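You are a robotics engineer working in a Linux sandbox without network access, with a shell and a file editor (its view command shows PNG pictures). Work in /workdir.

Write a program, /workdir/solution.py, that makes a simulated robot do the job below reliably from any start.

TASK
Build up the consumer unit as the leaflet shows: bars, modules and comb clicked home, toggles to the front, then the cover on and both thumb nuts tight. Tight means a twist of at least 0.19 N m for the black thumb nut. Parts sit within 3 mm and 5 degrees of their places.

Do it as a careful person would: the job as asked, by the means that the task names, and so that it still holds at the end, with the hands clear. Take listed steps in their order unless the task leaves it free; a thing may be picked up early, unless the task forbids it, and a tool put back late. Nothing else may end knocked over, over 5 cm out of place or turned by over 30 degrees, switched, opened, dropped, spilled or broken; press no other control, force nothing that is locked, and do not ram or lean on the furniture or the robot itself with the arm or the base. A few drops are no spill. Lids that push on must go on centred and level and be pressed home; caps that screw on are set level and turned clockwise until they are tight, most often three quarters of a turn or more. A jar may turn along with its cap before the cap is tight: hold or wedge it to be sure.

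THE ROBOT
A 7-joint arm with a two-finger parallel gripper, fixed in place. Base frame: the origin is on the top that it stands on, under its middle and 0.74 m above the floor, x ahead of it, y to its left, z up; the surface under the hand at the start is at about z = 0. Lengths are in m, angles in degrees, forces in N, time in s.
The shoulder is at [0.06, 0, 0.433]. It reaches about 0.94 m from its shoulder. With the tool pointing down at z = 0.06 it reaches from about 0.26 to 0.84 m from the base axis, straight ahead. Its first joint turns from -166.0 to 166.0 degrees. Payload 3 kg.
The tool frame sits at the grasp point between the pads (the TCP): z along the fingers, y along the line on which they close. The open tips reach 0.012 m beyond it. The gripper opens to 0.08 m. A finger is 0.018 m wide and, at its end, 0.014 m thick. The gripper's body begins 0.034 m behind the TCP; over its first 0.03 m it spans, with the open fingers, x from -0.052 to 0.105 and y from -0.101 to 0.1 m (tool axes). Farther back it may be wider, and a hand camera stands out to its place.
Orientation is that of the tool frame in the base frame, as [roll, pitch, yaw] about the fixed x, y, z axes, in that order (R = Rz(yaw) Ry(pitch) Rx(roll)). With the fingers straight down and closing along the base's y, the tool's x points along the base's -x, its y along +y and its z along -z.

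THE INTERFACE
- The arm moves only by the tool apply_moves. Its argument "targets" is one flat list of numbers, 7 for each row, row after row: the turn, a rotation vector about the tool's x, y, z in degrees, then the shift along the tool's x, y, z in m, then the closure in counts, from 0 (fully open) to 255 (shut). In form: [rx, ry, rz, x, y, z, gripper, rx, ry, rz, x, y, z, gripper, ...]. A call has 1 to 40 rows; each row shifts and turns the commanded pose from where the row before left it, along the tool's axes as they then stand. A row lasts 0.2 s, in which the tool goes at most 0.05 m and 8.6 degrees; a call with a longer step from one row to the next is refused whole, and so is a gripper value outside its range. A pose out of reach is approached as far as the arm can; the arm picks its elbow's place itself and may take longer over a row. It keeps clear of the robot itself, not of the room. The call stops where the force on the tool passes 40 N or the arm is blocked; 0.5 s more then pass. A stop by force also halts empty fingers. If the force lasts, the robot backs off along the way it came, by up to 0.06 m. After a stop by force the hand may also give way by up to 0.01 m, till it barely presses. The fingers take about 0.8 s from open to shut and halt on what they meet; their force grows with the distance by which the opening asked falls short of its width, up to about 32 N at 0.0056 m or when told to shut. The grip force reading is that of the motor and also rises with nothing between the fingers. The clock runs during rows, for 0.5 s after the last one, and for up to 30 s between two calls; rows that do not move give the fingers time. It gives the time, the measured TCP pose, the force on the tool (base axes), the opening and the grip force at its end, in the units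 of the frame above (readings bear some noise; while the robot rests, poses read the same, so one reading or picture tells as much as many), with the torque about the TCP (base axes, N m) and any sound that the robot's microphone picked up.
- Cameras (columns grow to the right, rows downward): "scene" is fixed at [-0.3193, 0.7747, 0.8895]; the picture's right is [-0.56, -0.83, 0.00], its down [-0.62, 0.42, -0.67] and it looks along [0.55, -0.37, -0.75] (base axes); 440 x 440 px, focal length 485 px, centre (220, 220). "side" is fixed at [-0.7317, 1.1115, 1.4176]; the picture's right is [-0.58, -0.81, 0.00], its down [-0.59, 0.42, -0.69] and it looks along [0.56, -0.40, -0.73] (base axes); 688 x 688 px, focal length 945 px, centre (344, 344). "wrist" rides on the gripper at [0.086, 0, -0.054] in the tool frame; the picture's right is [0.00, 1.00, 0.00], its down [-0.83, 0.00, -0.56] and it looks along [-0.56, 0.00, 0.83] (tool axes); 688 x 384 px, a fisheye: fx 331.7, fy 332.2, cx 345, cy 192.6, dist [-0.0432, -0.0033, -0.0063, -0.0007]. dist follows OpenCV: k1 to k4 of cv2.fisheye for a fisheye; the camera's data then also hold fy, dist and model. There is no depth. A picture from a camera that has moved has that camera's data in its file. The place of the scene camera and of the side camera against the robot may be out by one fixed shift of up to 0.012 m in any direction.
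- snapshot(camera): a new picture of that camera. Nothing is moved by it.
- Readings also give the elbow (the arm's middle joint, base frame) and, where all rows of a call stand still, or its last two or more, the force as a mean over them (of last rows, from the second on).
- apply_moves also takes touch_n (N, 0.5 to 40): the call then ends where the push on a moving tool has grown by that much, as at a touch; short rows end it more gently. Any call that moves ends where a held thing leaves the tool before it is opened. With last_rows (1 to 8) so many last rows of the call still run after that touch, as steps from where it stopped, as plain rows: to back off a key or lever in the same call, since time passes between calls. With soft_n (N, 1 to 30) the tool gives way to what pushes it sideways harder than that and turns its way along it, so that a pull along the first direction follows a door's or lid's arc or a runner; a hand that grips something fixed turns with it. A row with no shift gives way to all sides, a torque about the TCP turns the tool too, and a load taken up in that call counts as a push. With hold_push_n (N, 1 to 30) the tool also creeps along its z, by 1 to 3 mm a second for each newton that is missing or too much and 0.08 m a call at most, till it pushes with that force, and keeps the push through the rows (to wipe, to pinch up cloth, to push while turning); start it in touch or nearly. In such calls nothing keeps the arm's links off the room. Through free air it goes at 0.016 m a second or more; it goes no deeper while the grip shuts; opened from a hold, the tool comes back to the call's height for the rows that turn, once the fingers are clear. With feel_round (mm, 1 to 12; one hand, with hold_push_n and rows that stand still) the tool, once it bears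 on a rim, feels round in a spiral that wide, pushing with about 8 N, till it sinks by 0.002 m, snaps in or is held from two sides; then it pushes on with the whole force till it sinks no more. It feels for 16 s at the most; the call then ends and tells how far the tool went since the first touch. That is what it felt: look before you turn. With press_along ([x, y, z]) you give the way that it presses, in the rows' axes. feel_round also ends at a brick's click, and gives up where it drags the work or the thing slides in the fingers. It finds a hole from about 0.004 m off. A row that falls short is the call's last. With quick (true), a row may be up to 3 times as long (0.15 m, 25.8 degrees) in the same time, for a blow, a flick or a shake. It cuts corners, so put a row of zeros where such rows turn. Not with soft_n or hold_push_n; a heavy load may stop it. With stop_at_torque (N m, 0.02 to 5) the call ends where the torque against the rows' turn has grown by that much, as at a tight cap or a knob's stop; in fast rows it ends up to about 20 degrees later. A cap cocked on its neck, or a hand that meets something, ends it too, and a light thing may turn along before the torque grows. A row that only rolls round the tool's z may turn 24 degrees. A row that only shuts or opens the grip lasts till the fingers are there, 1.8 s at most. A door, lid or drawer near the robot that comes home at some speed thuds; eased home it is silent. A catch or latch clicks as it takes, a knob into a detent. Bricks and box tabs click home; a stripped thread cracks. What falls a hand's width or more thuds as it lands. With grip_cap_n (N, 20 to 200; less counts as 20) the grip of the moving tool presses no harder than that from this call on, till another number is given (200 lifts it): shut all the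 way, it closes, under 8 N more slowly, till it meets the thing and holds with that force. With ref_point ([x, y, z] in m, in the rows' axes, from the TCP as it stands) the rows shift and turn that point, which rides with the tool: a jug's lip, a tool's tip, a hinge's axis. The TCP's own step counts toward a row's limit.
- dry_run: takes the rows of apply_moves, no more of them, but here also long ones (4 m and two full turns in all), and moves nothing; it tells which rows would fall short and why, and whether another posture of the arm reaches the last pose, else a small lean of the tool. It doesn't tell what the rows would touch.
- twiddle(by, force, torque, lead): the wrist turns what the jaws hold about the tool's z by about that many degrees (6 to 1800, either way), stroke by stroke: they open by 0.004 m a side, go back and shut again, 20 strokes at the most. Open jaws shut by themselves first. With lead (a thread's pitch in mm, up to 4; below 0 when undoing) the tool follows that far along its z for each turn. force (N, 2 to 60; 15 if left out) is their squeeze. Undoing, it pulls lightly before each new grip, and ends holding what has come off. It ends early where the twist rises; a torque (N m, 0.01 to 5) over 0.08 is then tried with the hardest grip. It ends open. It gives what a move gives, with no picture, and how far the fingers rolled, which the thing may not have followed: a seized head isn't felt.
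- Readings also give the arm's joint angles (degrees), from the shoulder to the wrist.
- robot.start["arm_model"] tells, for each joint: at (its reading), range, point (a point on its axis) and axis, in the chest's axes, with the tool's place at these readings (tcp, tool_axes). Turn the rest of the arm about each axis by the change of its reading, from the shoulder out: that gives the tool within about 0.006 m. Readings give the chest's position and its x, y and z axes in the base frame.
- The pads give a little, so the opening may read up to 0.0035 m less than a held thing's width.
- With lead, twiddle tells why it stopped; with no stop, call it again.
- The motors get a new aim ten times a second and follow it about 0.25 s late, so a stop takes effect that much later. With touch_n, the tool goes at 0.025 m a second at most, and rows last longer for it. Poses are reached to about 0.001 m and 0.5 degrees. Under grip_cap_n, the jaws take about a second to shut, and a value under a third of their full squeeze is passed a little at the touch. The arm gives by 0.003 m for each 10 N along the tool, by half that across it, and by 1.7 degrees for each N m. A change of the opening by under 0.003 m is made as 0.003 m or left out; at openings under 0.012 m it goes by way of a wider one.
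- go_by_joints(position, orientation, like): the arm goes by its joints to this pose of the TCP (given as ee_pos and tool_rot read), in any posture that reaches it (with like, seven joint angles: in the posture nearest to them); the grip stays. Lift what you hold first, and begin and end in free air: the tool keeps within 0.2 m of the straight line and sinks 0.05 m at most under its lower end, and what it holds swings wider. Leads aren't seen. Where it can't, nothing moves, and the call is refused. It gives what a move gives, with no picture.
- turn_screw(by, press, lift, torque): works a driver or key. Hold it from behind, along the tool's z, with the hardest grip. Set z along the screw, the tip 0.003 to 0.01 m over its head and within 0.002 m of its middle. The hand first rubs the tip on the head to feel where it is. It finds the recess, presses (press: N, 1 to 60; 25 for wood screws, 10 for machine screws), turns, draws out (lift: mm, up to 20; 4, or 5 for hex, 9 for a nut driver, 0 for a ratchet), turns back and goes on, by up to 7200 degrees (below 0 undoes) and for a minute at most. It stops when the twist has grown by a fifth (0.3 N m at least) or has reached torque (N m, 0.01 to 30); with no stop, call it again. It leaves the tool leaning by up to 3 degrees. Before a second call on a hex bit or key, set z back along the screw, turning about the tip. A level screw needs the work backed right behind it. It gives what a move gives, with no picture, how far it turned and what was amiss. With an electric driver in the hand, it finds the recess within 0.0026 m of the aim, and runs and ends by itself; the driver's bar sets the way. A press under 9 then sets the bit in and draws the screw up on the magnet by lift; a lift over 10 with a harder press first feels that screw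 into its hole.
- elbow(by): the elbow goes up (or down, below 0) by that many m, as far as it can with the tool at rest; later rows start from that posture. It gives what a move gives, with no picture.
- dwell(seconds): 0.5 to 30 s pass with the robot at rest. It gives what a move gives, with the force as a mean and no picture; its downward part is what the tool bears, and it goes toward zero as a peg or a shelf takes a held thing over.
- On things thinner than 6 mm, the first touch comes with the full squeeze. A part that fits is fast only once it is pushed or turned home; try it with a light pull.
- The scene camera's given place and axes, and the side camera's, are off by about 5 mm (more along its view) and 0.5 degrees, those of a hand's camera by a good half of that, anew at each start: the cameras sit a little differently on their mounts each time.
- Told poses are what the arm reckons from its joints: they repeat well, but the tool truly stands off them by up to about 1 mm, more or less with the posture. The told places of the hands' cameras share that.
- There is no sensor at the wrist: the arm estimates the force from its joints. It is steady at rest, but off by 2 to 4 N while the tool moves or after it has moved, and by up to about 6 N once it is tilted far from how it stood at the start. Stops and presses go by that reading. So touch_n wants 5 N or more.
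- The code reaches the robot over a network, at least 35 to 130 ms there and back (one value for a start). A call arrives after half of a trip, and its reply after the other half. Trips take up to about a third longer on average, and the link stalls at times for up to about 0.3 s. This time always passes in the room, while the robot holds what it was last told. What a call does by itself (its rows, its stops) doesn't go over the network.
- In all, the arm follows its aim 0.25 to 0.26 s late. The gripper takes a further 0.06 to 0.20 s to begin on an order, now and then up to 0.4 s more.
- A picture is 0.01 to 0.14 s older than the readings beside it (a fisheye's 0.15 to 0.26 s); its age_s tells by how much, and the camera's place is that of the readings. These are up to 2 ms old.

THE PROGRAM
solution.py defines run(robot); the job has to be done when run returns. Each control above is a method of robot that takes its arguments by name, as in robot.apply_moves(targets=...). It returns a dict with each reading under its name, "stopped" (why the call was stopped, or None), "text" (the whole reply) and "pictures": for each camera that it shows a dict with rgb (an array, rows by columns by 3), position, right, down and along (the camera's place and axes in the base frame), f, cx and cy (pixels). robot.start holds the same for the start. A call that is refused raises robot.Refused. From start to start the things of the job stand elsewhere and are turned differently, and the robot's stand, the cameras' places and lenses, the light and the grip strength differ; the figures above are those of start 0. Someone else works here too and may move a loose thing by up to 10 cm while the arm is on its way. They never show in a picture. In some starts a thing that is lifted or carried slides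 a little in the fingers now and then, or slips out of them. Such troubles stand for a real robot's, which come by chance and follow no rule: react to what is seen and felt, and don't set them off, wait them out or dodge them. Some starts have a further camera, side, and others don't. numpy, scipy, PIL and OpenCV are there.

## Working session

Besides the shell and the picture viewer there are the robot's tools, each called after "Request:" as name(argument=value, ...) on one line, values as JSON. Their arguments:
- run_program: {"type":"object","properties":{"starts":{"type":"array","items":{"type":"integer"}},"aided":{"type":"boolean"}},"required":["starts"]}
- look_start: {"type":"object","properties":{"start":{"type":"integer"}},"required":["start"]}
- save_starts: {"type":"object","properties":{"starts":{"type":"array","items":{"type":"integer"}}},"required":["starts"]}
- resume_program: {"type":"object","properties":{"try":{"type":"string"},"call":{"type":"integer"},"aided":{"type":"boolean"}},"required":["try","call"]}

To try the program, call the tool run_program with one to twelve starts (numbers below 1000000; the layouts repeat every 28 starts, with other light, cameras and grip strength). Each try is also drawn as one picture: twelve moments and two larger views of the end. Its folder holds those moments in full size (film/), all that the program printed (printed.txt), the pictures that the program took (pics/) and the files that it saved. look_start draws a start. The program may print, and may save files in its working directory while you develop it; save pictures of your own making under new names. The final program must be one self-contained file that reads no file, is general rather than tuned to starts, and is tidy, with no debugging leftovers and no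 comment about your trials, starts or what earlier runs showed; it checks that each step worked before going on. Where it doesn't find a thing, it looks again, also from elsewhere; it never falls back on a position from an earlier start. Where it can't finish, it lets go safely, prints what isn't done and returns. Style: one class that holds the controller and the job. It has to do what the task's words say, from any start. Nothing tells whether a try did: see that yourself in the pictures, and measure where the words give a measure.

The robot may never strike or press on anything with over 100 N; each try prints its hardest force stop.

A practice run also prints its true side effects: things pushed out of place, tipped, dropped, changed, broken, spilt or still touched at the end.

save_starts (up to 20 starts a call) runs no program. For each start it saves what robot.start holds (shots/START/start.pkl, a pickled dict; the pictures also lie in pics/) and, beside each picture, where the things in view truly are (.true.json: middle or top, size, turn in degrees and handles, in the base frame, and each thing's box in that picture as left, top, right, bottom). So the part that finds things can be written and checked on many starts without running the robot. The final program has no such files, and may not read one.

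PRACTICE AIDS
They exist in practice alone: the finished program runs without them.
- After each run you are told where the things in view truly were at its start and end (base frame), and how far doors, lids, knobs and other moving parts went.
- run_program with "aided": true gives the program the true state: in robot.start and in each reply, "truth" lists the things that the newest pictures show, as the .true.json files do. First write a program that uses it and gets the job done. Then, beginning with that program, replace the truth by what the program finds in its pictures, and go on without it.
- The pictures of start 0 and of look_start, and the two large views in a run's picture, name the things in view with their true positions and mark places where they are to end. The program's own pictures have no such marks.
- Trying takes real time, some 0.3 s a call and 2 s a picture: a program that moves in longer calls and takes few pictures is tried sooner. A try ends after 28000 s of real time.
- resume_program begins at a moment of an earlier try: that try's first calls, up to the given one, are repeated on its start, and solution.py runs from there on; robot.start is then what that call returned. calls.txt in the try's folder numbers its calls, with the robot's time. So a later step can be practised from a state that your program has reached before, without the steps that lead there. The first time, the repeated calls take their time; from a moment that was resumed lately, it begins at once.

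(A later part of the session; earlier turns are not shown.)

```bash
cd /workdir; ls; ls dev; cat dev/p1_geo.py
```

```text
dev
pics
runs
shots
solution.py
start0
v
__pycache__
ba.py
base.py
cam.py
exp.py
fitgeo.py
geo.py
kin.py
meas.py
off.py
p1_geo.py
p2_vis.py
p2b_find.py
p3_path.py
unit.json
unit2.json
vis.py
vw.py
"""Builds up the consumer unit: bars, modules, comb, cover and thumb nuts.

Every thing is a model of boxes and cylinders.  The hand camera finds it by colour, and its
edges are then fitted to the picture, on the table as well as in the hand.  Poses are 4 x 4
matrices in the base frame, in m; the tables of sizes are in mm.
"""
from itertools import product
from types import SimpleNamespace as Record

import cv2
import numpy as np
from numpy.linalg import inv, norm
from scipy.spatial.transform import Rotation

# ---------------------------------------------------------------- poses

UP = np.array([0.0, 0.0, 1.0])
FINGERS_DOWN = np.diag([-1.0, 1.0, -1.0])


def pose(place=(0, 0, 0), axes=np.eye(3)):
    T = np.eye(4)
    T[:3, :3], T[:3, 3] = axes, place
    return T


def turn(degrees, axis=UP):
    return Rotation.from_rotvec(np.radians(degrees) * np.asarray(axis, float)).as_matrix()


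def rotation_vector(axes):
    return Rotation.from_matrix(axes).as_rotvec(degrees=True)


def apply(T, points):
    return np.asarray(points) @ T[:3, :3].T + T[:3, 3]


def shifted(T, by):
    return pose(T[:3, 3] + by, T[:3, :3])


def direction(v):
    return v / (norm(v, axis=-1, keepdims=True) + 1e-12)


def bearing(v):
    return np.degrees(np.arctan2(v[1], v[0]))


def difference(A, B):
    """Distance and angle between two poses."""
    return norm(A[:3, 3] - B[:3, 3]), norm(rotation_vector(A[:3, :3].T @ B[:3, :3]))


def tool_down(place, heading):
    """Tool pose with the fingers down and the camera looking along the heading."""
    return pose(place, turn(heading) @ FINGERS_DOWN)


# ---------------------------------------------------------------- models

PAINTS = dict(wood=(135, 113, 90), board=(62, 42, 27), label=(110, 96, 24), white=(180, 178, 177),
              grey=(145, 146, 149), rail=(160, 156, 140), slate=(88, 92, 101), black=(33, 33, 35),
              hole=(8, 8, 8), red=(140, 34, 32), blue=(29, 64, 138), yellow=(185, 150, 40),
              green=(34, 102, 50), orange=(175, 80, 28), brass=(140, 118, 70))
PAINT = {name: i for i, name in enumerate(PAINTS)}


def box(paint, x, y, z):
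    """A solid; each range is a pair of bounds or a half width."""
    return PAINT[paint], False, [(-r, r) if np.isscalar(r) else sorted(r) for r in (x, y, z)]


def cylinder(paint, x, radius, z):
    return PAINT[paint], True, [(x - radius, x + radius), (-radius, radius), z]


def make_shape(solids, step=2.0):
    """The solids as arrays, with points and tangents along all of their edges."""
    paint, is_round, ranges = (np.array(a) for a in zip(*solids))
    lo, hi = ranges[..., 0] / 1000, ranges[..., 1] / 1000
    points, tangents = [], []
    for low, size, rounded in zip(lo, hi - lo, is_round):
        if rounded:
            t = np.linspace(0, 2 * np.pi, max(16, int(size[0] * 3140 / step)), endpoint=False)
            for z in (0, 1):
                points.append(low + size * np.c_[0.5 + np.cos(t) / 2, 0.5 + np.sin(t) / 2, z + 0 * t])
                tangents.append(np.c_[-np.sin(t), np.cos(t), 0 * t])
            continue
        for axis, u, v in product(range(3), (0, 1), (0, 1)):
            n = int(size[axis] * 1000 / step + 0.4)
            t = (np.arange(n) + 0.5) / max(n, 1)
            points.append(low + size * np.roll(np.c_[t, u + 0 * t, v + 0 * t], axis, 1))
            tangents.append(np.tile(np.eye(3)[axis], (n, 1)))
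    corners = np.vstack([np.where(pick, hi, lo) for pick in product((False, True), repeat=3)])
    return Record(lo=lo, hi=hi, paint=paint, round=is_round, bounds=np.array([lo.min(0), hi.max(0)]),
                  points=np.vstack(points), tangents=np.vstack(tangents), corners=corners)


def holder_solids(x, y, length, width):
    """A holder for a bar or the comb: a pedestal with a three-sided wall at each end."""
    a, b = length / 2 + 0.5, width / 2 + 0.5
    solids = [box("grey", (x - a - 3, x + a + 3), (y - b - 3, y + b + 3), (15, 30))]
    for s in (-1, 1):
        solids.append(box("grey", (x + s * a, x + s * (a + 3)), (y - b - 3, y + b + 3), (30, 36)))
        solids += [box("grey", (x + s * (a - 12), x + s * (a + 3)), (y + t * b, y + t * (b + 3)), (30, 36))
                   for t in (-1, 1)]
    return solids


def unit_shape():
    solids = [box("board", 185, 100, (0, 12)), box("label", 55.2, (-97.8, -83.7), (11, 12.2)),
              box("white", 170, 80, (12, 15)), box("rail", 120, 17.3, (15, 30))]
    for s in (-1, 1):
        solids += [box("white", 170, (s * 77, s * 80), (12, 29.8)),
                   box("white", (s * 167, s * 170), 80, (12, 29.8)),
                   cylinder("white", s * 150, 8.8, (15, 71)), cylinder("grey", s * 150, 3, (71, 89))]
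        solids += holder_solids(s * 60, 60, 90, 14)
    solids += [box("black", (x - 0.4, x + 0.4), 15, (30, 36)) for x in (-110, -70, *range(-30, 111, 20))]
    return make_shape(solids + holder_solids(20, -54, 140, 12), 3.0)


def module_shape(paint, half):
    solids = [box("grey", half, (-31, 41), (5, 45.5)), box("grey", half, (-41, -31), (5, 21.2)),
              box("grey", half, (-41, -18.3), (0, 5)), box("grey", half, (18.3, 41), (0, 5)),
              box(paint, half, 22.2, (45.5, 65.3))]
    if paint != "grey":
        solids += [box("grey" if paint == "black" else "black", half - 2.3, (-13.7, -5.6), (65.3, 73)),
                   box("white", half - 1.6, (7.4, 16.6), (65, 65.5))]
    return make_shape(solids, 1.5)


def bar_shape(paint):
    return make_shape([box(paint, 44.8, 6.8, (0, 18)), box("brass", 41, 3.9, (18, 25.7))], 1.5)


def comb_shape():
    teeth = [box("orange", (x - 3.1, x + 3.1), (5.9, 21), (16.6, 18)) for x in range(-60, 61, 20)]
    return make_shape([box("orange", 70, 5.9, (0, 22)), box("orange", 14.8, 5.9, (22, 40))] + teeth, 1.5)


def cover_shape():
    solids = []
    for s in (-1, 1):
        solids += [box("white", 170, (s * 23.8, s * 80), (41.5, 44.2)),
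                   box("white", (s * 110.4, s * 170), 80, (41.5, 44.2)),
                   box("white", 170, (s * 77, s * 80), (0, 44.2)),
                   box("white", (s * 167, s * 170), 80, (0, 44.2)),
                   box("slate", 29.6, (s * 49.8, s * 60.3), (44.2, 61.8)),
                   cylinder("hole", s * 150, 3.8, (44, 44.25))]
    return make_shape(solids)


def nut_shape():
    return make_shape([cylinder("black", 0, 12.6, (0, 16)), cylinder("hole", 0, 4, (-0.05, 16.05))], 1.0)


def hand_shape(gap):
    """The gripper, its cameras and the wrist in the tool frame, at an opening in m."""
    g = gap * 500
    solids = [box("white", 21, 101, (-50, -34)), box("white", 30, 101, (-102, -50)),
              box("black", (-52, -20), 16, (-72, -34)), box("black", (68, 106), 17, (-82, -42)),
              box("black", (30, 75), 7, (-105, -68)), box("white", 48, 48, (-270, -102))]
    for s in (-1, 1):
        solids += [box("black", 9, (s * g, s * (g + 14)), (-7, 12)),
                   box("white", 10, (s * g, s * (g + 20)), (-16, -7)),
                   box("white", 11, (s * g, s * (g + 27)), (-34, -16))]
    return make_shape(solids, 8.0)


STAND = make_shape([box("black", (-200, 146), (-132, 217), (70, 101)), cylinder("grey", 0, 110, (0, 12)),
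                    cylinder("grey", 0, 70, (12, 70)), box("white", (-95, 135), 95, (101, 240))], 6.0)


def cast_on_shape(shape, origin, rays):
    """Distance, paint and face of the nearest solid along each ray, in the shape's frame."""
    rays = np.where(np.abs(rays) < 1e-9, 1e-9, rays)
    distance, paint, face = np.full(len(rays), np.inf), np.zeros(len(rays), int), np.zeros(len(rays), int)
    t = (shape.bounds[:, None] - origin) / rays
    hit = np.flatnonzero(np.maximum(t.min(0).max(1), 0) <= t.max(0).min(1))
    if len(hit):
        rays = rays[hit]
        a, b = (shape.lo - origin) / rays[:, None], (shape.hi - origin) / rays[:, None]
        near, far = np.minimum(a, b), np.maximum(a, b)
        for i in np.flatnonzero(shape.round):
            centre = (shape.lo[i, :2] + shape.hi[i, :2]) / 2 - origin[:2]
            radius = (shape.hi[i, 0] - shape.lo[i, 0]) / 2
            A, B = (rays[:, :2] ** 2).sum(1), rays[:, :2] @ centre
            D = B * B - A * (centre @ centre - radius ** 2)
            root = np.sqrt(np.maximum(D, 0))
            near[:, i, :2] = np.where(D > 0, (B - root) / A, np.inf)[:, None]
            far[:, i, :2] = ((B + root) / A)[:, None]
        t = np.maximum(np.maximum(near[..., 0], near[..., 1]), near[..., 2])
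        t[(t > np.minimum(np.minimum(far[..., 0], far[..., 1]), far[..., 2])) | (t < 0)] = np.inf
        first, row = t.argmin(1), np.arange(len(hit))
        distance[hit], paint[hit], face[hit] = t[row, first], shape.paint[first], near[row, first].argmax(1)
    return distance, paint, face


def cast(bodies, origin, rays):
    """The same for the table and a list of (shape, pose), in the base frame."""
    distance = (origin[2] + 1e-4) / np.maximum(-rays[:, 2], 1e-3)
    paint, face = np.full(len(rays), PAINT["wood"]), np.full(len(rays), 2)
    for shape, T in bodies:
        t, p, f = cast_on_shape(shape, (origin - T[:3, 3]) @ T[:3, :3], rays @ T[:3, :3])
        nearer = t < distance
        distance[nearer], paint[nearer], face[nearer] = t[nearer], p[nearer], f[nearer]
    return distance, paint, face


def gap_to_shape(shape, points, limit):
    """Least distance (below 0 inside) from points in a shape's frame to the shape."""
    points = points[((points > shape.bounds[0] - limit) & (points < shape.bounds[1] + limit)).all(1)]
    if not len(points):
        return limit
    offset = points[:, None] - (shape.lo + shape.hi) / 2
    half = (shape.hi - shape.lo) / 2
    d = np.abs(offset) - half
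    d[:, shape.round, 0] = norm(offset[:, shape.round, :2], axis=2) - half[shape.round, 0]
    d[:, shape.round, 1] = -1
    return min(limit, (norm(np.maximum(d, 0), axis=2) + np.minimum(d.max(2), 0)).min())


def clearance(shape, T, bodies, limit=0.02):
    """Least distance between a shape at T and the bodies, up to the limit."""
    least = limit
    for other, U in bodies:
        relative = inv(U) @ T
        corners = apply(relative, shape.corners)
        if ((corners.min(0) < other.bounds[1] + least) & (corners.max(0) > other.bounds[0] - least)).all():
            least = gap_to_shape(other, np.vstack([corners, apply(relative, shape.points)]), least)
            least = min(least, gap_to_shape(shape, apply(inv(relative), other.points[::2]), max(least, 0)))
            if least < 0:
                break
    return least


def lowest(shape, T):
    return apply(T, shape.points)[:, 2].min()


def middle(shape, T):
    return apply(T, shape.bounds.mean(0))
```

```bash
cd /workdir; cat dev/p2_vis.py dev/p2b_find.py dev/p3_path.py
```

```text
# ---------------------------------------------------------------- pictures

def project(view, points):
    """Pixels at which the fisheye camera sees these points."""
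    q = (points - view.T[:3, 3]) @ view.T[:3, :3]
    r = np.hypot(q[..., 0], q[..., 1]) + 1e-12
    angle = np.arctan2(r, q[..., 2])
    bent = angle * np.polyval(view.lens, np.minimum(angle, 1.4) ** 2)
    return q[..., :2] * (bent / r)[..., None] * view.focal + view.centre


def rays_through(view, pixels):
    m = (pixels - view.centre) / view.focal
    angle = bent = np.minimum(norm(m, axis=-1), 1.15)
    for _ in range(6):
        angle = bent / np.polyval(view.lens, angle ** 2)
    rays = np.concatenate([direction(m) * np.sin(angle)[..., None], np.cos(angle)[..., None]], -1)
    return rays @ view.T[:3, :3].T


def in_picture(view, pixels, margin=5):
    u, v = pixels[..., 0], pixels[..., 1]
    height, width = view.image.shape[:2]
    return ((u > margin) & (u < width - 1 - margin) & (v > margin) & (v < height - 1 - margin)
            & (np.hypot(u - view.centre[0], v - view.centre[1]) < width / 2 - 4 - margin))


def read_pixels(image, pixels):
    u, v = np.moveaxis(pixels.astype(np.float32), -1, 0)
    return cv2.remap(image, u, v, cv2.INTER_LINEAR, borderMode=cv2.BORDER_REPLICATE)


def colour_features(rgb):
    """Log brightness and two hues that do not depend on shading."""
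    r, g, b = np.moveaxis(np.asarray(rgb, np.float32), -1, 0)
    total = r + g + b + 30
    return np.stack([0.25 * np.log(total), 1.5 * (r - g) / total, 0.9 * (r + g - 2 * b) / total], -1)


PAINT_FEATURES = colour_features(list(PAINTS.values()))


def visible_edges(view, shape, T, others):
    """Edge points of a shape that show in a view, with normal, expected contrast and weight."""
    bodies = [(shape, T)] + view.hand + others
    eye, points = view.T[:3, 3], apply(T, shape.points)
    pixels, distance = project(view, points), norm(points - eye, axis=1)
    along = project(view, points + 1e-3 * shape.tangents @ T[:3, :3].T) - pixels
    i = np.flatnonzero(in_picture(view, pixels) & (norm(along, axis=1) * distance > 0.1))
    i = i[cast(bodies, eye, direction(points[i] - eye))[0] > distance[i] - 4e-4]
    normal = direction(along[i])[:, ::-1] * [1, -1]
    beside = rays_through(view, np.vstack([pixels[i] + side * normal for side in (-0.3, 0.3, -2, 2)]))
    depth, paint, face = (a.reshape(4, -1) for a in cast(bodies, eye, beside))
    shows = (((paint[0] != paint[1]) | (face[0] != face[1]) | (np.abs(depth[0] - depth[1]) > 0.003))
             & (depth[:2].min(0) > distance[i] - 0.002) & (depth[2:].min(0) > distance[i] - 0.012))
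    alone = ((paint[:2] == paint[2:]) & (face[:2] == face[2:])).all(0)
    contrast = PAINT_FEATURES[paint[1]] - PAINT_FEATURES[paint[0]]
    return i[shows], normal[shows], contrast[shows], np.where(alone, 1.0, 0.3)[shows]


def edge_candidates(view, pixels, normal, contrast, reach):
    """Offsets along each normal at which the picture has an edge, and how well it matches."""
    s = np.arange(-reach - 2.5, reach + 2.6, 0.5)
    line = pixels[:, None] + s[:, None] * normal[:, None]
    along = (normal[:, ::-1] * [1, -1])[:, None]
    colour = sum(read_pixels(view.image, line + k * along) for k in (-1.5, 0, 1.5)) / 3
    slope = norm(colour[:, 5:-3] - colour[:, 3:-5], axis=2)
    features = colour_features(colour)
    step = features[:, 9:-1] - features[:, 1:-9]
    size = norm(contrast, axis=1)[:, None]
    match = (np.clip(1.4 * np.einsum("nsk,nk->ns", direction(step), direction(contrast)) - 0.2, 0.02, 1)
             * np.clip(norm(step, axis=2) / (0.5 * size + 1e-6), 0.1, 1))
    before, here, after = slope[:, :-2], slope[:, 1:-1], slope[:, 2:]
    peak = (here >= before) & (here > after)
    offset = s[5:-5] + 0.25 * (before - after) / np.minimum(before - 2 * here + after, -1e-6)
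    strength = (here / (colour[:, 5:-5].mean(2) + 40)) ** 2
    return peak * offset, peak * np.where(size > 0.09, match, 0.4) * strength / (strength + 0.0225)


def fit_edges(shape, T, views, others, spread, widths=(4, 2.5, 1.5, 1), frame=None, calibrate=False):
    """Moves a shape from T till its edges lie on those in the views.

    spread holds the expected shifts (mm) and turns (degrees) along the axes of frame, and widths
    the shrinking search range in pixels.  With calibrate, the camera's place on its mount is
    fitted too and the views are moved.  Gives the pose and the share of edges that were found.
    """
    frame = pose(middle(shape, T)) if frame is None else frame
    centre, axes = frame[:3, 3], frame[:3, :3]
    spread = np.r_[spread, np.array([5, 5, 5, 0.6, 0.6, 0.6]) * calibrate] + 1e-3
    prior = 4 / (spread * np.tile(np.repeat([1e-3, np.pi / 180], 3), 2)) ** 2
    total, support = np.zeros(12), 0.0
    for width in widths:
        found = []
        for view in views:
            i, normal, contrast, weight = visible_edges(view, shape, T, others)
            if len(i) < 6:
                continue
            points = apply(T, shape.points[i])
            pixels = project(view, points)
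            g = np.stack([((project(view, points + 1e-5 * e) - pixels) * normal).sum(1) * 1e5
                          for e in np.eye(3)], 1)
            jacobian = np.c_[g @ axes, np.cross(points - centre, g) @ axes, -g @ view.T[:3, :3],
                             -np.cross(points - view.T[:3, 3], g) @ view.T[:3, :3]]
            expected = weight * np.where(norm(contrast, axis=1) > 0.09, 1.0, 0.25)
            found.append((jacobian, weight, expected,
                          *edge_candidates(view, pixels, normal, contrast, int(2.5 * width + 2))))
        if not found:
            return T, 0.0
        jacobian, weight, expected, offset, score = (np.concatenate(a) for a in zip(*found))
        best, x = score.max(1), np.zeros(12)
        for _ in range(8):
            residual = offset - (jacobian @ x)[:, None]
            vote = score * np.exp(-0.5 * (residual / width) ** 2)
            votes = vote.sum(1)
            pull = jacobian.T * (weight * votes * best / (votes + 0.15 * best + 0.02))
            x += np.linalg.solve(pull @ jacobian + np.diag(prior),
                                 pull @ ((vote * residual).sum(1) / (votes + 1e-9)) - prior * (x + total))
        support = (weight * vote.max(1)).sum() / (expected.sum() + 5)
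        total += x
        spin = turn(180 / np.pi, axes @ x[3:6])
        T = pose(centre + axes @ x[:3] - spin @ centre, spin) @ T
        for view in views if calibrate else ():
            view.T = view.T @ pose(x[6:9], turn(180 / np.pi, x[9:]))
    return T, support


# ---------------------------------------------------------------- finding things by colour

EYES = np.array([turn(137.5 * i) @ turn(80 * np.sqrt(i / 90), [0, 1, 0]) @ UP for i in range(90)])


def agreement_table():
    """How surely each colour (6 bits a channel) shows each paint.  Column 0 is for hidden pixels."""
    rgb = np.indices((64, 64, 64)).reshape(3, -1).T * 4 + 2.0
    total, seen, likelihood = rgb.sum(1), colour_features(rgb), []
    for name, colour in PAINTS.items():
        hue = colour_features(np.outer(total / sum(colour), colour))[:, 1:]
        size, way, off = norm(hue, axis=1), direction(hue + 1e-6), seen[:, 1:] - hue
        along, across = 0.018 + 2.5 / total + 0.2 * size, 0.015 + 2 / total + 0.09 * size
        shade = np.log(total / sum(colour))
        shade /= np.where(shade > 0, 0.35 if name == "wood" else 0.4, 0.9 if name == "wood" else 0.65)
        squares = ((off * way).sum(1) / along) ** 2 + (off * way[:, ::-1] @ [1, -1] / across) ** 2 + shade ** 2
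        likelihood.append(np.exp(-squares / 2) / (along * across))
    likelihood = np.array(likelihood)
    rival = np.tile(likelihood[PAINT["wood"]], (len(PAINTS), 1))
    rival[PAINT["wood"]] = likelihood[[PAINT[p] for p in ("grey", "black", "yellow", "orange")]].max(0)
    table = likelihood / (likelihood + rival + 8)
    table[:, 0] = 0
    return table.astype(np.float32)


AGREEMENT = agreement_table()
VIVID = AGREEMENT[[PAINT[p] for p in ("red", "blue", "yellow", "green", "orange")]].max(0) > 0.6


def table_colour(pictures):
    """The commonest hue in the middle of the pictures, at its usual brightness."""
    rgb = np.vstack([p["rgb"][:260:4, 90:-90:4].reshape(-1, 3) for p in pictures]) + 1.0
    rgb = rgb[(rgb[:, 0] > 1.08 * rgb[:, 2]) & (rgb.sum(1) > 120)]
    hue = colour_features(rgb)[:, 1:]
    mode = np.median(hue, 0)
    for _ in range(8):
        near = norm(hue - mode, axis=1) < 0.05
        mode = hue[near].mean(0)
    return np.median(rgb[near], 0)


def make_view(picture, wood, mount, hand):
    """A picture, balanced so that the table has its known colour, with its camera."""
    image = cv2.GaussianBlur(picture["rgb"].astype(np.float32), (0, 0), 0.6) * np.float32(PAINTS["wood"] / wood)
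    rgb = image[::4, ::4].reshape(-1, 3)
    on_table = norm((colour_features(rgb) - PAINT_FEATURES[PAINT["wood"]])[:, 1:], axis=1) < 0.04
    if on_table.mean() > 0.03:
        image *= np.clip(sum(PAINTS["wood"]) / np.percentile(rgb[on_table].sum(1), 60), 0.6, 1.6)
    left, _, right = np.linalg.svd(np.array([picture["right"], picture["down"], picture["along"]]).T)
    told = pose(picture["position"], left @ right)
    view = Record(image=image, told=told, T=told @ mount, hand=hand, masks={},
                  focal=np.array([picture["f"], picture["fy"]]), centre=np.array([picture["cx"], picture["cy"]]),
                  lens=np.r_[picture["dist"][::-1], 1])
    height, width = image.shape[:2]
    grid = np.stack(np.meshgrid(np.arange(0.5, width, 2), np.arange(0.5, height, 2)), -1)
    view.rays = (rays_through(view, grid) @ view.T[:3, :3]).reshape(-1, 3)
    view.outside = ~in_picture(view, grid, 1)
    view.colours = np.maximum(np.minimum(image, 255).astype(int) // 4 @ [4096, 64, 1], 1).astype(np.int32)
    return view


def hide(view, bodies):
    """Blanks the pixels that show these bodies or the hand, so that only the rest is searched."""
    hidden, colours = view.outside.flatten(), view.colours[::2, ::2].ravel()
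    for shape, T in bodies + view.hand:
        key = id(shape), T.tobytes()
        if key not in view.masks:
            camera = inv(T) @ view.T
            offset, radius = shape.bounds.mean(0) - camera[:3, 3], norm(np.ptp(shape.bounds, axis=0)) / 2
            least = np.sqrt(offset @ offset - radius ** 2) if norm(offset) > radius else -np.inf
            i = np.flatnonzero(view.rays @ (offset @ camera[:3, :3]) > least)
            distance, paint, _ = cast_on_shape(shape, camera[:3, 3], view.rays[i] @ camera[:3, :3].T)
            view.masks[key] = i[(distance < np.inf) & (~VIVID[colours[i]] | (AGREEMENT[paint, colours[i]] > 0.3))]
        hidden[view.masks[key]] = True
    hidden = cv2.resize(hidden.reshape(view.outside.shape).astype(np.uint8), view.colours.shape[::-1],
                        interpolation=cv2.INTER_NEAREST)
    view.open = np.where(cv2.dilate(hidden, np.ones((3, 3))), 0, view.colours)


def open_colours(view, points):
    u, v = np.moveaxis(project(view, points) + 0.5, -1, 0).astype(int)
    return view.open[np.clip(v, 0, len(view.open) - 1), np.clip(u, 0, view.open.shape[1] - 1)]


def paint_share(views, paint, points):
    """How much of the paint the views show at these points."""
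    hits, seen = 0.0, 1.0
    for view in views:
        colour, weight = open_colours(view, points), 1 / ((points - view.T[:3, 3]) ** 2).sum(-1)
        hits, seen = hits + weight * AGREEMENT[paint, colour], seen + weight * (colour > 0)
    return hits / seen


def resting_pose(shape, up):
    """The shape on the table with this direction of its own upward, its middle over the origin."""
    axes = Rotation.align_vectors([UP], [direction(np.array(up, float))])[0].as_matrix()
    points = shape.points @ axes.T
    return pose(-np.r_[(points.min(0) + points.max(0))[:2] / 2, points[:, 2].min()], axes)


def make_looks(shape, rest, count=120):
    """For each direction of view: points on a resting shape and beside it, with their paints."""
    rng = np.random.default_rng(0)
    margin = 0.006 + 0.05 * np.ptp(shape.bounds, axis=0).max()
    aims = apply(rest, rng.uniform(shape.bounds[0] - margin, shape.bounds[1] + margin, (900, 3)))
    points, paints = [], []
    for eye in middle(shape, rest) + 0.45 * EYES:
        rays = direction(aims - eye)
        distance, paint, _ = cast([(shape, rest)], eye, rays)
        points.append(np.where((paint == PAINT["wood"])[:, None], aims, eye + rays * distance[:, None]))
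        paints.append(paint)
    area = np.bincount(np.ravel(paints), minlength=len(PAINTS)) / np.size(paints)
    share = np.sqrt(area) * (area > 0.003)
    share /= share.sum()
    quota = np.round(count * share).astype(int)
    chosen = np.array([np.concatenate([np.resize(np.flatnonzero(paint == p), n) for p, n in enumerate(quota)])
                       for paint in paints])
    paint = np.repeat(np.arange(len(PAINTS)), quota)
    return Record(points=np.take_along_axis(np.array(points), chosen[..., None], 1), paint=paint,
                  shows=np.take_along_axis(np.array(paints), chosen, 1) == paint, share=share[quota > 0],
                  groups=(paint[:, None] == np.flatnonzero(quota)) / quota[quota > 0])


def colour_scores(looks, places, views, stride=1):
    """How well a resting shape explains the open pixels at each x, y and turn (0 to 1)."""
    spin, spot = np.exp(1j * np.radians(places[:, 2])), places[:, :2] @ [1, 1j]
    hits, seen = np.zeros((2, len(places), len(looks.share)))
    for view in views:
        eye = view.T[:3, 3]
        i = np.flatnonzero(in_picture(view, project(view, places * [1, 1, 0]), -30))
        toward = (eye[:2] @ [1, 1j] - spot[i]) / spin[i]
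        toward = np.c_[toward.real, toward.imag, np.full(len(i), eye[2] - looks.points[..., 2].mean())]
        side = (toward @ EYES.T).argmax(1)
        local = looks.points[side, ::stride]
        flat = (local[..., 0] + 1j * local[..., 1]) * spin[i, None] + spot[i, None]
        colour = open_colours(view, np.stack([flat.real, flat.imag, local[..., 2]], -1))
        weight = stride * looks.shows[side, ::stride] / (toward ** 2).sum(1)[:, None]
        hits[i] += weight * AGREEMENT[looks.paint[::stride], colour] @ looks.groups[::stride]
        seen[i] += weight * (colour > 0) @ looks.groups[::stride]
    return np.exp(np.log((hits + 0.2) / (seen + 1) + 0.03) @ looks.share)


def climb(looks, place, views, step):
    """The best x, y and turn near a given one, and its score."""
    moves = np.array(list(product((0, -1, 1), repeat=3))) * [step, step, 6]
    for scale in (1, 1, 1, 0.5, 0.5, 0.25):
        scores = colour_scores(looks, place + scale * moves, views)
        place = place + scale * moves[scores.argmax()]
    return scores.max(), place


def likely_places(looks, key, views, region, count=5):
    """The best few (score, place) of a resting shape in a region, seeded where its key paint shows."""
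    keyed = looks.points[:20, looks.paint == key][looks.shows[:20, looks.paint == key]]
    spread = keyed[:, :2].std(0)
    step = np.clip(0.7 * spread.min(), 0.005, 0.02)
    x, y = np.meshgrid(*(np.arange(lo, hi, step) for lo, hi in np.transpose(region)))
    shown = paint_share(views, key, np.stack([x, y, 0 * x + np.median(keyed[:, 2])], -1))
    inner, outer = (cv2.GaussianBlur(shown, (0, 0), k * norm(spread) / step) for k in (0.5, 1.5))
    best = np.argsort((outer - inner).ravel())[:250]
    centre = keyed[:, :2].mean(0)
    places = np.vstack([np.c_[np.c_[x.flat[best], y.flat[best]] - turn(a)[:2, :2] @ centre, 0 * best + a]
                        for a in range(0, 360, 12)])
    scores, found = colour_scores(looks, places, views, 2), []
    for _ in range(count):
        place = places[scores.argmax()]
        found.append(climb(looks, place, views, 0.7 * step))
        scores[(norm((places - place)[:, :2], axis=1) < 3 * step)
               & (np.cos(np.radians(places[:, 2] - place[2])) > 0.8)] = 0
    return sorted(found, key=lambda f: -f[0])


def colour_match(shape, T, views, others):
    """How well the visible pixels of a shape show its paints, and how much of it is visible."""
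    aims = apply(T, np.random.default_rng(0).uniform(*shape.bounds, (1500, 3)))
    hits, seen, visible = np.zeros(len(PAINTS)), np.zeros(len(PAINTS)), 0.0
    for view in views:
        eye, pixels = view.T[:3, 3], project(view, aims)
        rays = direction(aims - eye)
        distance, paint, _ = cast([(shape, T)], eye, rays)
        own = paint != PAINT["wood"]
        shows = own & in_picture(view, pixels) & (cast(others + view.hand, eye, rays)[0] > distance - 0.001)
        u, v = (pixels[shows] + 0.5).astype(int).T
        weight = 1 / distance[shows] ** 2
        hits += np.bincount(paint[shows], weight * AGREEMENT[paint[shows], view.colours[v, u]], len(PAINTS))
        seen += np.bincount(paint[shows], weight, len(PAINTS))
        visible = max(visible, shows.sum() / max(own.sum(), 1))
    if not visible:
        return 0.0, 0.0
    return np.exp(np.average(np.log(hits / (seen + 1e-9) + 0.03), weights=np.sqrt(seen))), visible


def settle(shape, T, views, others, spread, frame=None):
    """Fits the edges, searching as widely as the spread asks.  Gives the pose and its quality."""
    centre = middle(shape, T)
    views = [v for v in views if in_picture(v, project(v, apply(T, shape.corners))).mean() > 0.2]
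    views = sorted(views, key=lambda v: norm(v.T[:3, 3] - centre))[:4]
    if not views:
        return T, 0.0
    widest = np.clip(max(spread[:3]) / 1000 * views[0].focal[0] / norm(views[0].T[:3, 3] - centre), 2, 9)
    T, support = fit_edges(shape, T, views, others, spread, np.geomspace(widest, 1, 5), frame)
    return T, np.sqrt(support * colour_match(shape, T, views, others)[0])


# ---------------------------------------------------------------- paths

SHOULDER = np.array([0.06, 0.0, 0.433])


def to_polar(T):
    """Radius, azimuth and height round the shoulder, and the tool's heading and lean from there."""
    offset = T[:2, 3] - SHOULDER[:2]
    axes = turn(-bearing(offset)) @ T[:3, :3] @ FINGERS_DOWN
    lean = direction(np.cross(UP, axes[:, 2])) * np.degrees(np.arccos(np.clip(axes[2, 2], -1, 1)))
    heading = (bearing(turn(-1, lean) @ axes[:, 0]) + 135) % 360 - 135
    return np.array([norm(offset), bearing(offset), T[2, 3], heading, *lean[:2]])


def from_polar(radius, azimuth, height, heading, roll=0.0, pitch=0.0):
    place = turn(azimuth) @ [radius, 0, height] + SHOULDER * [1, 1, 0]
    return pose(place, turn(azimuth) @ turn(1, [roll, pitch, 0]) @ turn(heading) @ FINGERS_DOWN)


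def stretch(T):
    """Distance from the shoulder to the wrist at a tool pose."""
    flange = T[:3, 3] - 0.207 * T[:3, 2] - SHOULDER
    return np.hypot(flange @ T[:3, 2], norm(np.cross(flange, T[:3, 2])) - 0.088)


def arc(A, B):
    """Poses from A to B along an arc round the shoulder that keeps the wrist within its range."""
    a, b = to_polar(A), to_polar(B)
    count = int(max(1, np.ceil(np.abs((b - a) / [0.03, 4, 0.03, 8, 6, 6]).max())))
    return [from_polar(*(a + (b - a) * i / count)) for i in range(1, count + 1)]


def rows_along(poses, closure, step=0.04, spin=8.0):
    rows = []
    for A, B in zip(poses, poses[1:]):
        rotation, shift = rotation_vector(A[:3, :3].T @ B[:3, :3]), B[:3, 3] - A[:3, 3]
        n = int(max(1, np.ceil(norm(shift) / step), np.ceil(norm(rotation) / spin)))
        rows += [[*rotation / n, *shift / n @ A[:3, :3] @ turn(i / n, rotation), closure] for i in range(n)]
    return rows
```

```bash
cd /workdir; cat dev/exp.py; cat dev/off.py; cat /tmp/e.py; cat /tmp/m.py; cat solution.py
```

```text
import pickle
exec(open('/workdir/dev/p1_geo.py').read()+open('/workdir/dev/p2_vis.py').read())
np.set_printoptions(precision=2,suppress=True,linewidth=170)
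def mkview(pic,tool,gap,mount):
    u,_,vt=np.linalg.svd(np.array([pic['right'],pic['down'],pic['along']]).T); told=pose(pic['position'],u@vt)
    return Record(image=cv2.GaussianBlur(pic['rgb'].astype(np.float32),(0,0),.6),told=told,T=told@mount,focal=np.array([pic['f'],pic['fy']]),centre=np.array([pic['cx'],pic['cy']]),lens=np.r_[pic['dist'][::-1],1],tool=tool,hand=[(hand_shape(gap+.002),tool)])
def six(T): return np.r_[T[:3,3]*1e3,rotation_vector(T[:3,:3])]
class X:
    def __init__(s,robot): s.r=robot; s.last=robot.start; s.g=0; s.mount=np.eye(4); s.log=[]; s.U=unit_shape(); s.placed=[]
    def tool(s): return pose(s.last['ee_pos'],Rotation.from_euler('xyz',s.last['tool_rot'],degrees=True).as_matrix())
    def call(s,rows,**k):
        s.last=s.r.apply_moves(targets=[float(x) for r in rows for x in r],**k)
        extra={k:v for k,v in s.last.items() if k not in ('text','time_s','ee_pos','tool_rot','wrist_force','torque','finger_gap','grasp_force','joint angles','elbow',"joints allow a turn about the tool's z of",'chest position','chest axes','truth','pictures') and v}
        extra={k:str(v)[:150] for k,v in extra.items() if k!='mean force' and not k.startswith('stop')or k=='stopped' and 'as was asked' not in v}
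        if extra: print('   !',extra)
        return s.last
    def go(s,T,step=.04,gain=1,**k):
        A=s.tool(); rv=rotation_vector(A[:3,:3].T@T[:3,:3])*gain; d=(T[:3,3]-A[:3,3])*gain
        n=int(max(1,np.ceil(norm(d)/step),np.ceil(norm(rv)/8)))
        rows=[[*(rv/n),*((A[:3,:3]@turn(i/n,rv)).T@d/n),s.g] for i in range(n)]
        for i in range(0,n,40): s.call(rows[i:i+40],**k)
    def grip(s,gap,**k):
        s.g=int(np.clip(255*(1-gap/.08),0,255)); s.call([[0]*6+[s.g]],**k)
    def look(s,name=''):
        p=s.r.snapshot(camera='wrist')['pictures']['wrist']; s.log.append(dict(name=name,pic=p,read={k:v for k,v in s.last.items() if k!='pictures'}))
        return mkview(p,s.tool(),s.last['finger_gap'],s.mount)
    def st(s,n): print(n,'pos',np.array(s.last['ee_pos'])*1e3,'F',s.last['wrist_force'],'M',s.last['torque'],'gap',s.last['finger_gap'],'gf',s.last['grasp_force'],'t',s.last['time_s'])
    def truth(s,name,i=0):
        t=[t for t in s.T0 if t['name']==name][i]; return pose([*t['centre'][:2],0],turn(t['yaw']))
    def calib(s):
        s.T0=s.r.start['truth']; U=s.truth('consumer unit'); h=bearing(U[:3,1]); V=[]
        for dx,dy,yaw in ((-.1,-.03,0),(.1,-.03,0),(.05,0,90),(-.12,0,90),(0,0,170)):
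            s.go(tool_down(apply(U,[dx,dy,.16]),h+yaw)); V.append(s.look('cal'))
        U,sup=fit_edges(s.U,U,V,[],[10,10,0,0,0,3],(5,3,2,1.5,1,.8),calibrate=True)
        s.mount=inv(V[0].told)@V[0].T; s.unit=U; print('unit',six(U),sup,'mount',six(s.mount)); s.go(tool_down(apply(U,[0,0,.2]),h+90))
    def up(s,z=.2):
        T=s.tool(); T[2,3]=z; s.go(T)
    def pick(s,shape,T,G,width,wide=.016):
        s.up(); A=T@G; B=A.copy(); B[2,3]=.2; s.g=0; s.go(B); s.go(shifted(A,[0,0,.06])); v=s.look('pre')
        T,sup=fit_edges(shape,T,[v],[(s.U,s.unit)],[5,5,0,0,0,5]); print('pick',six(T),round(sup,2))
        s.grip(width+wide); s.go(T@G,step=.015); s.grip(0); s.st('gripped'); s.up(.2); s.st('lifted'); return inv(G)
    def align(s,shape,H,goal,lift,n=3,spread=(3,.5,3,1,4,1)):
        for k in range(n):
            if k==0:
                A=s.unit@shifted(goal,[0,0,lift])@inv(H); B=A.copy(); B[2,3]=.2; s.go(B); s.go(A,step=.02)
            v=s.look('align'); known=[(sh,s.unit@g) for sh,g in s.placed]
            P,sup=fit_edges(shape,v.tool@H,[v],known+[(s.U,s.unit)],spread,frame=v.tool)
            U,su=fit_edges(s.U,s.unit,[v],known+[(shape,P)],[1,1,.7,.15,.15,.3],(2,1.2,.8),frame=pose(apply(s.unit,goal[:3,3])))
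            H=inv(v.tool)@P; want=U@shifted(goal,[0,0,lift]); e=six(inv(want)@P)
            print(' inhand',six(pose(axes=FINGERS_DOWN)@H),round(sup,2),'unit',six(inv(s.unit)@U),round(su,2),'err',e)
            if k<n-1: s.go(want@inv(H),gain=1 if norm(e)>2 else .6)
        return H,U
    def press(s,H,U,goal,force=25):
        z=lambda:six(inv(U@goal)@s.tool()@H)
        s.go(shifted(s.tool(),[0,0,-z()[2]/1e3-.003]),step=.002,touch_n=8); s.st('touch'); print('  rel',z())
        s.call([[0]*6+[s.g]]*8,hold_push_n=force); s.st('press'); print('  rel',z())
    def leave(s,shape,goal,width,wide=.01):
        s.grip(width+wide); s.go(shifted(s.tool(),[0,0,.04]),step=.02); v=s.look('left'); known=[(sh,s.unit@g) for sh,g in s.placed]
        U,su=fit_edges(s.U,s.unit,[v],known+[(shape,s.unit@goal)],[1,1,.7,.15,.15,.3],(2,1.2,.8),frame=pose(apply(s.unit,goal[:3,3])))
        P,sup=fit_edges(shape,U@goal,[v],known+[(s.U,U)],[3,3,3,3,3,3]); print(' seated',six(inv(U@goal)@P),round(sup,2)); s.placed.append((shape,goal))
    def save(s): pickle.dump(s.log,open('log.pkl','wb'))
def G_(p,h=180): return tool_down(np.array(p)/1e3,h)
def goal_(*p): return pose(np.array(p)/1e3)
import sys; sys.path.insert(0,'/workdir/dev')
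from exp import *
from vw import mont,up
exec(open('/workdir/dev/p3_path.py').read())
SH={'consumer unit':unit_shape(),'white front cover':cover_shape(),'main isolator':module_shape('red',18.6),'trip module':module_shape('black',18.6),
'blue breaker':module_shape('blue',8.6),'yellow breaker':module_shape('yellow',8.6),'green breaker':module_shape('green',8.6),'blank module':module_shape('grey',8.6),
'blue neutral bar':bar_shape('blue'),'green earth bar':bar_shape('green'),'orange busbar comb':comb_shape(),'black thumb nut':nut_shape()}
def tpose(t):
    T=pose([*t['centre'][:2],0],turn(t['yaw']))
    return T@pose([0,-.0075,0]) if 'comb' in t['name'] else T
def toolof(r): return pose(r['ee_pos'],Rotation.from_euler('xyz',r['tool_rot'],degrees=True).as_matrix())
def load(s):
    L=pickle.load(open(f'/workdir/runs/015_start{s}/log.pkl','rb')); T=pickle.load(open(f'/workdir/runs/015_start{s}/truth.pkl','rb'))
    return L,[(t['name'],tpose(t)) for t in T]
exec(open('/workdir/dev/p2b_find.py').read())
KEY={'consumer unit':'white','white front cover':'white','main isolator':'red','trip module':'black','blue breaker':'blue','yellow breaker':'yellow','green breaker':'green','blank module':'grey','blue neutral bar':'blue','green earth bar':'green','orange busbar comb':'orange','black thumb nut':'black','leaflet':'white'}
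SH['leaflet']=make_shape([box('white',210,(0,3),(0,297))],6.)
import sys,time; sys.path.insert(0,'/workdir/dev')
from off import *
t=time.time(); REST={n:resting_pose(sh,(0,-.454,.891) if n=='leaflet' else (0,0,1)) for n,sh in SH.items()}
LOOK={n:make_looks(sh,REST[n]) for n,sh in SH.items()}; print('looks',time.time()-t)
order=['consumer unit','white front cover','leaflet','main isolator','blue breaker','blue breaker','yellow breaker','yellow breaker','green breaker','green breaker','trip module','blank module','blue neutral bar','green earth bar','orange busbar comb','black thumb nut','black thumb nut']
HS=hand_shape(.082)
for s in map(int,sys.argv[1:]):
    L,T=load(s); L=L[:12]; wood=table_colour([l['pic'] for l in L]); t0=time.time()
    V=[make_view(l['pic'],wood,np.eye(4),[(HS,toolof(l['read']))]) for l in L]; bodies=[(STAND,np.eye(4))]; print('== start',s,round(time.time()-t0,1))
    for n in order:
        t=time.time()
        for v in V: hide(v,bodies)
        F=likely_places(LOOK[n],PAINT[KEY[n]],V,[[-.15,-.8],[1,.95]]); t1=time.time()-t
        P=[pose([*p[:2],0],turn(p[2]))@REST[n] for sc,p in F]
        far=[sc for sc,p in F if norm(p[:2]-F[0][1][:2])>.03]; flip=[sc for sc,p in F if norm(p[:2]-F[0][1][:2])<=.03 and np.cos(np.radians(p[2]-F[0][1][2]))<0]
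        W=sorted([v for v in V if open_colours(v,middle(SH[n],P[0]))>0],key=lambda v:norm(v.T[:3,3]-P[0][:3,3]))[:(8 if 'unit' in n else 3)]
        Q,sup=fit_edges(SH[n],P[0],W,bodies,[5,5,0,0,0,4],(6,4,2.5,1.5,1),calibrate='unit' in n)
        if 'unit' in n:
            mount=inv(W[0].told)@W[0].T
            for v in V: v.T=v.told@mount; v.masks={}
        tr=[x for m,x in T if m==n]; e=e0=''
        if tr: tr=min(tr,key=lambda x:norm(x[:3,3]-Q[:3,3])); e=six(inv(tr)@Q)[[0,1,5]].round(1); e0=six(inv(tr)@P[0])[[0,1,5]].round(0)
        else: e=six(inv(bodies[1][1])@Q).round(0)
        print(f'{n[:16]:16s} {F[0][0]:.2f} other {max(far+[0]):.2f} flip {max(flip+[0]):.2f} sup {sup:.2f}',e0,e,round(t1,1),round(time.time()-t,1))
        bodies.append((SH[n],Q))
import sys; sys.path.insert(0,'/workdir/dev')
from vw import *
L=pickle.load(open(sys.argv[1],'rb')); a=int(sys.argv[2]) if len(sys.argv)>2 else 0; b=int(sys.argv[3]) if len(sys.argv)>3 else 99
nc=int(sys.argv[4]) if len(sys.argv)>4 else 2; k=float(sys.argv[5]) if len(sys.argv)>5 else 1
print([l['name'] for l in L[a:b]])
cv2.imwrite('/workdir/v/m.png',mont([up(l['pic']['rgb'],k) for l in L[a:b]],nc))
import sys
sys.path.insert(0,'/workdir/dev')
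from exp import *
exec(open('/workdir/dev/p3_path.py').read())
def run(robot):
    x=X(robot); f=open('notes.txt','w')
    def note(*a): print(*a,x.last['joint angles'],x.last['elbow'],x.last['time_s'],x.last['stopped'],file=f)
    def go(T):
        rows=rows_along([x.tool()]+arc(x.tool(),T),0)
        for i in range(0,len(rows),40): x.call(rows[i:i+40])
    def shot(name):
        r=robot.snapshot(camera='wrist'); x.log.append(dict(name=name,pic=r['pictures']['wrist'],read={k:v for k,v in x.last.items() if k!='pictures'},truth=r.get('truth')))
    x.up(.36)
    for az,h in [(a,-90) for a in (100,70,40,10,-20,-50)]+[(a,90) for a in (-95,-65,-35,-5,25,55)]:
        go(from_polar(.47,az,.36,h)); note(az,h)
        if abs(x.last['joint angles'][2])>40:
            x.last=robot.elbow(by=.3); note('elbow')
        shot('survey')
    truth={}
    for l in x.log:
        for t in l['truth']: truth[(t['name'],tuple(t['centre']))]=t
    U=[t for t in truth.values() if t['name']=='consumer unit'][0]; U=pose([*U['centre'][:2],0],turn(U['yaw']))
    for dx,dy,z,h in((-.22,-.12,.2,180),(-.3,-.05,.2,180),(-.05,-.12,.2,180),(.1,-.08,.2,90)):
        go(tool_down(apply(U,[dx,dy,z]),bearing(U[:3,0])+h)); note('close'); shot('close')
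    T=from_polar(.45,0,.36,0); go(T); note('home')
    x.last=robot.go_by_joints(position=list(T[:3,3]),orientation=list(Rotation.from_matrix(T[:3,:3]).as_euler('xyz',degrees=True)),like=[0,0,0,135,0,45,0]); note('joints',x.last['ee_pos'],x.last['tool_rot'])
    pickle.dump(list(truth.values()),open('truth.pkl','wb')); x.save(); f.close()
```

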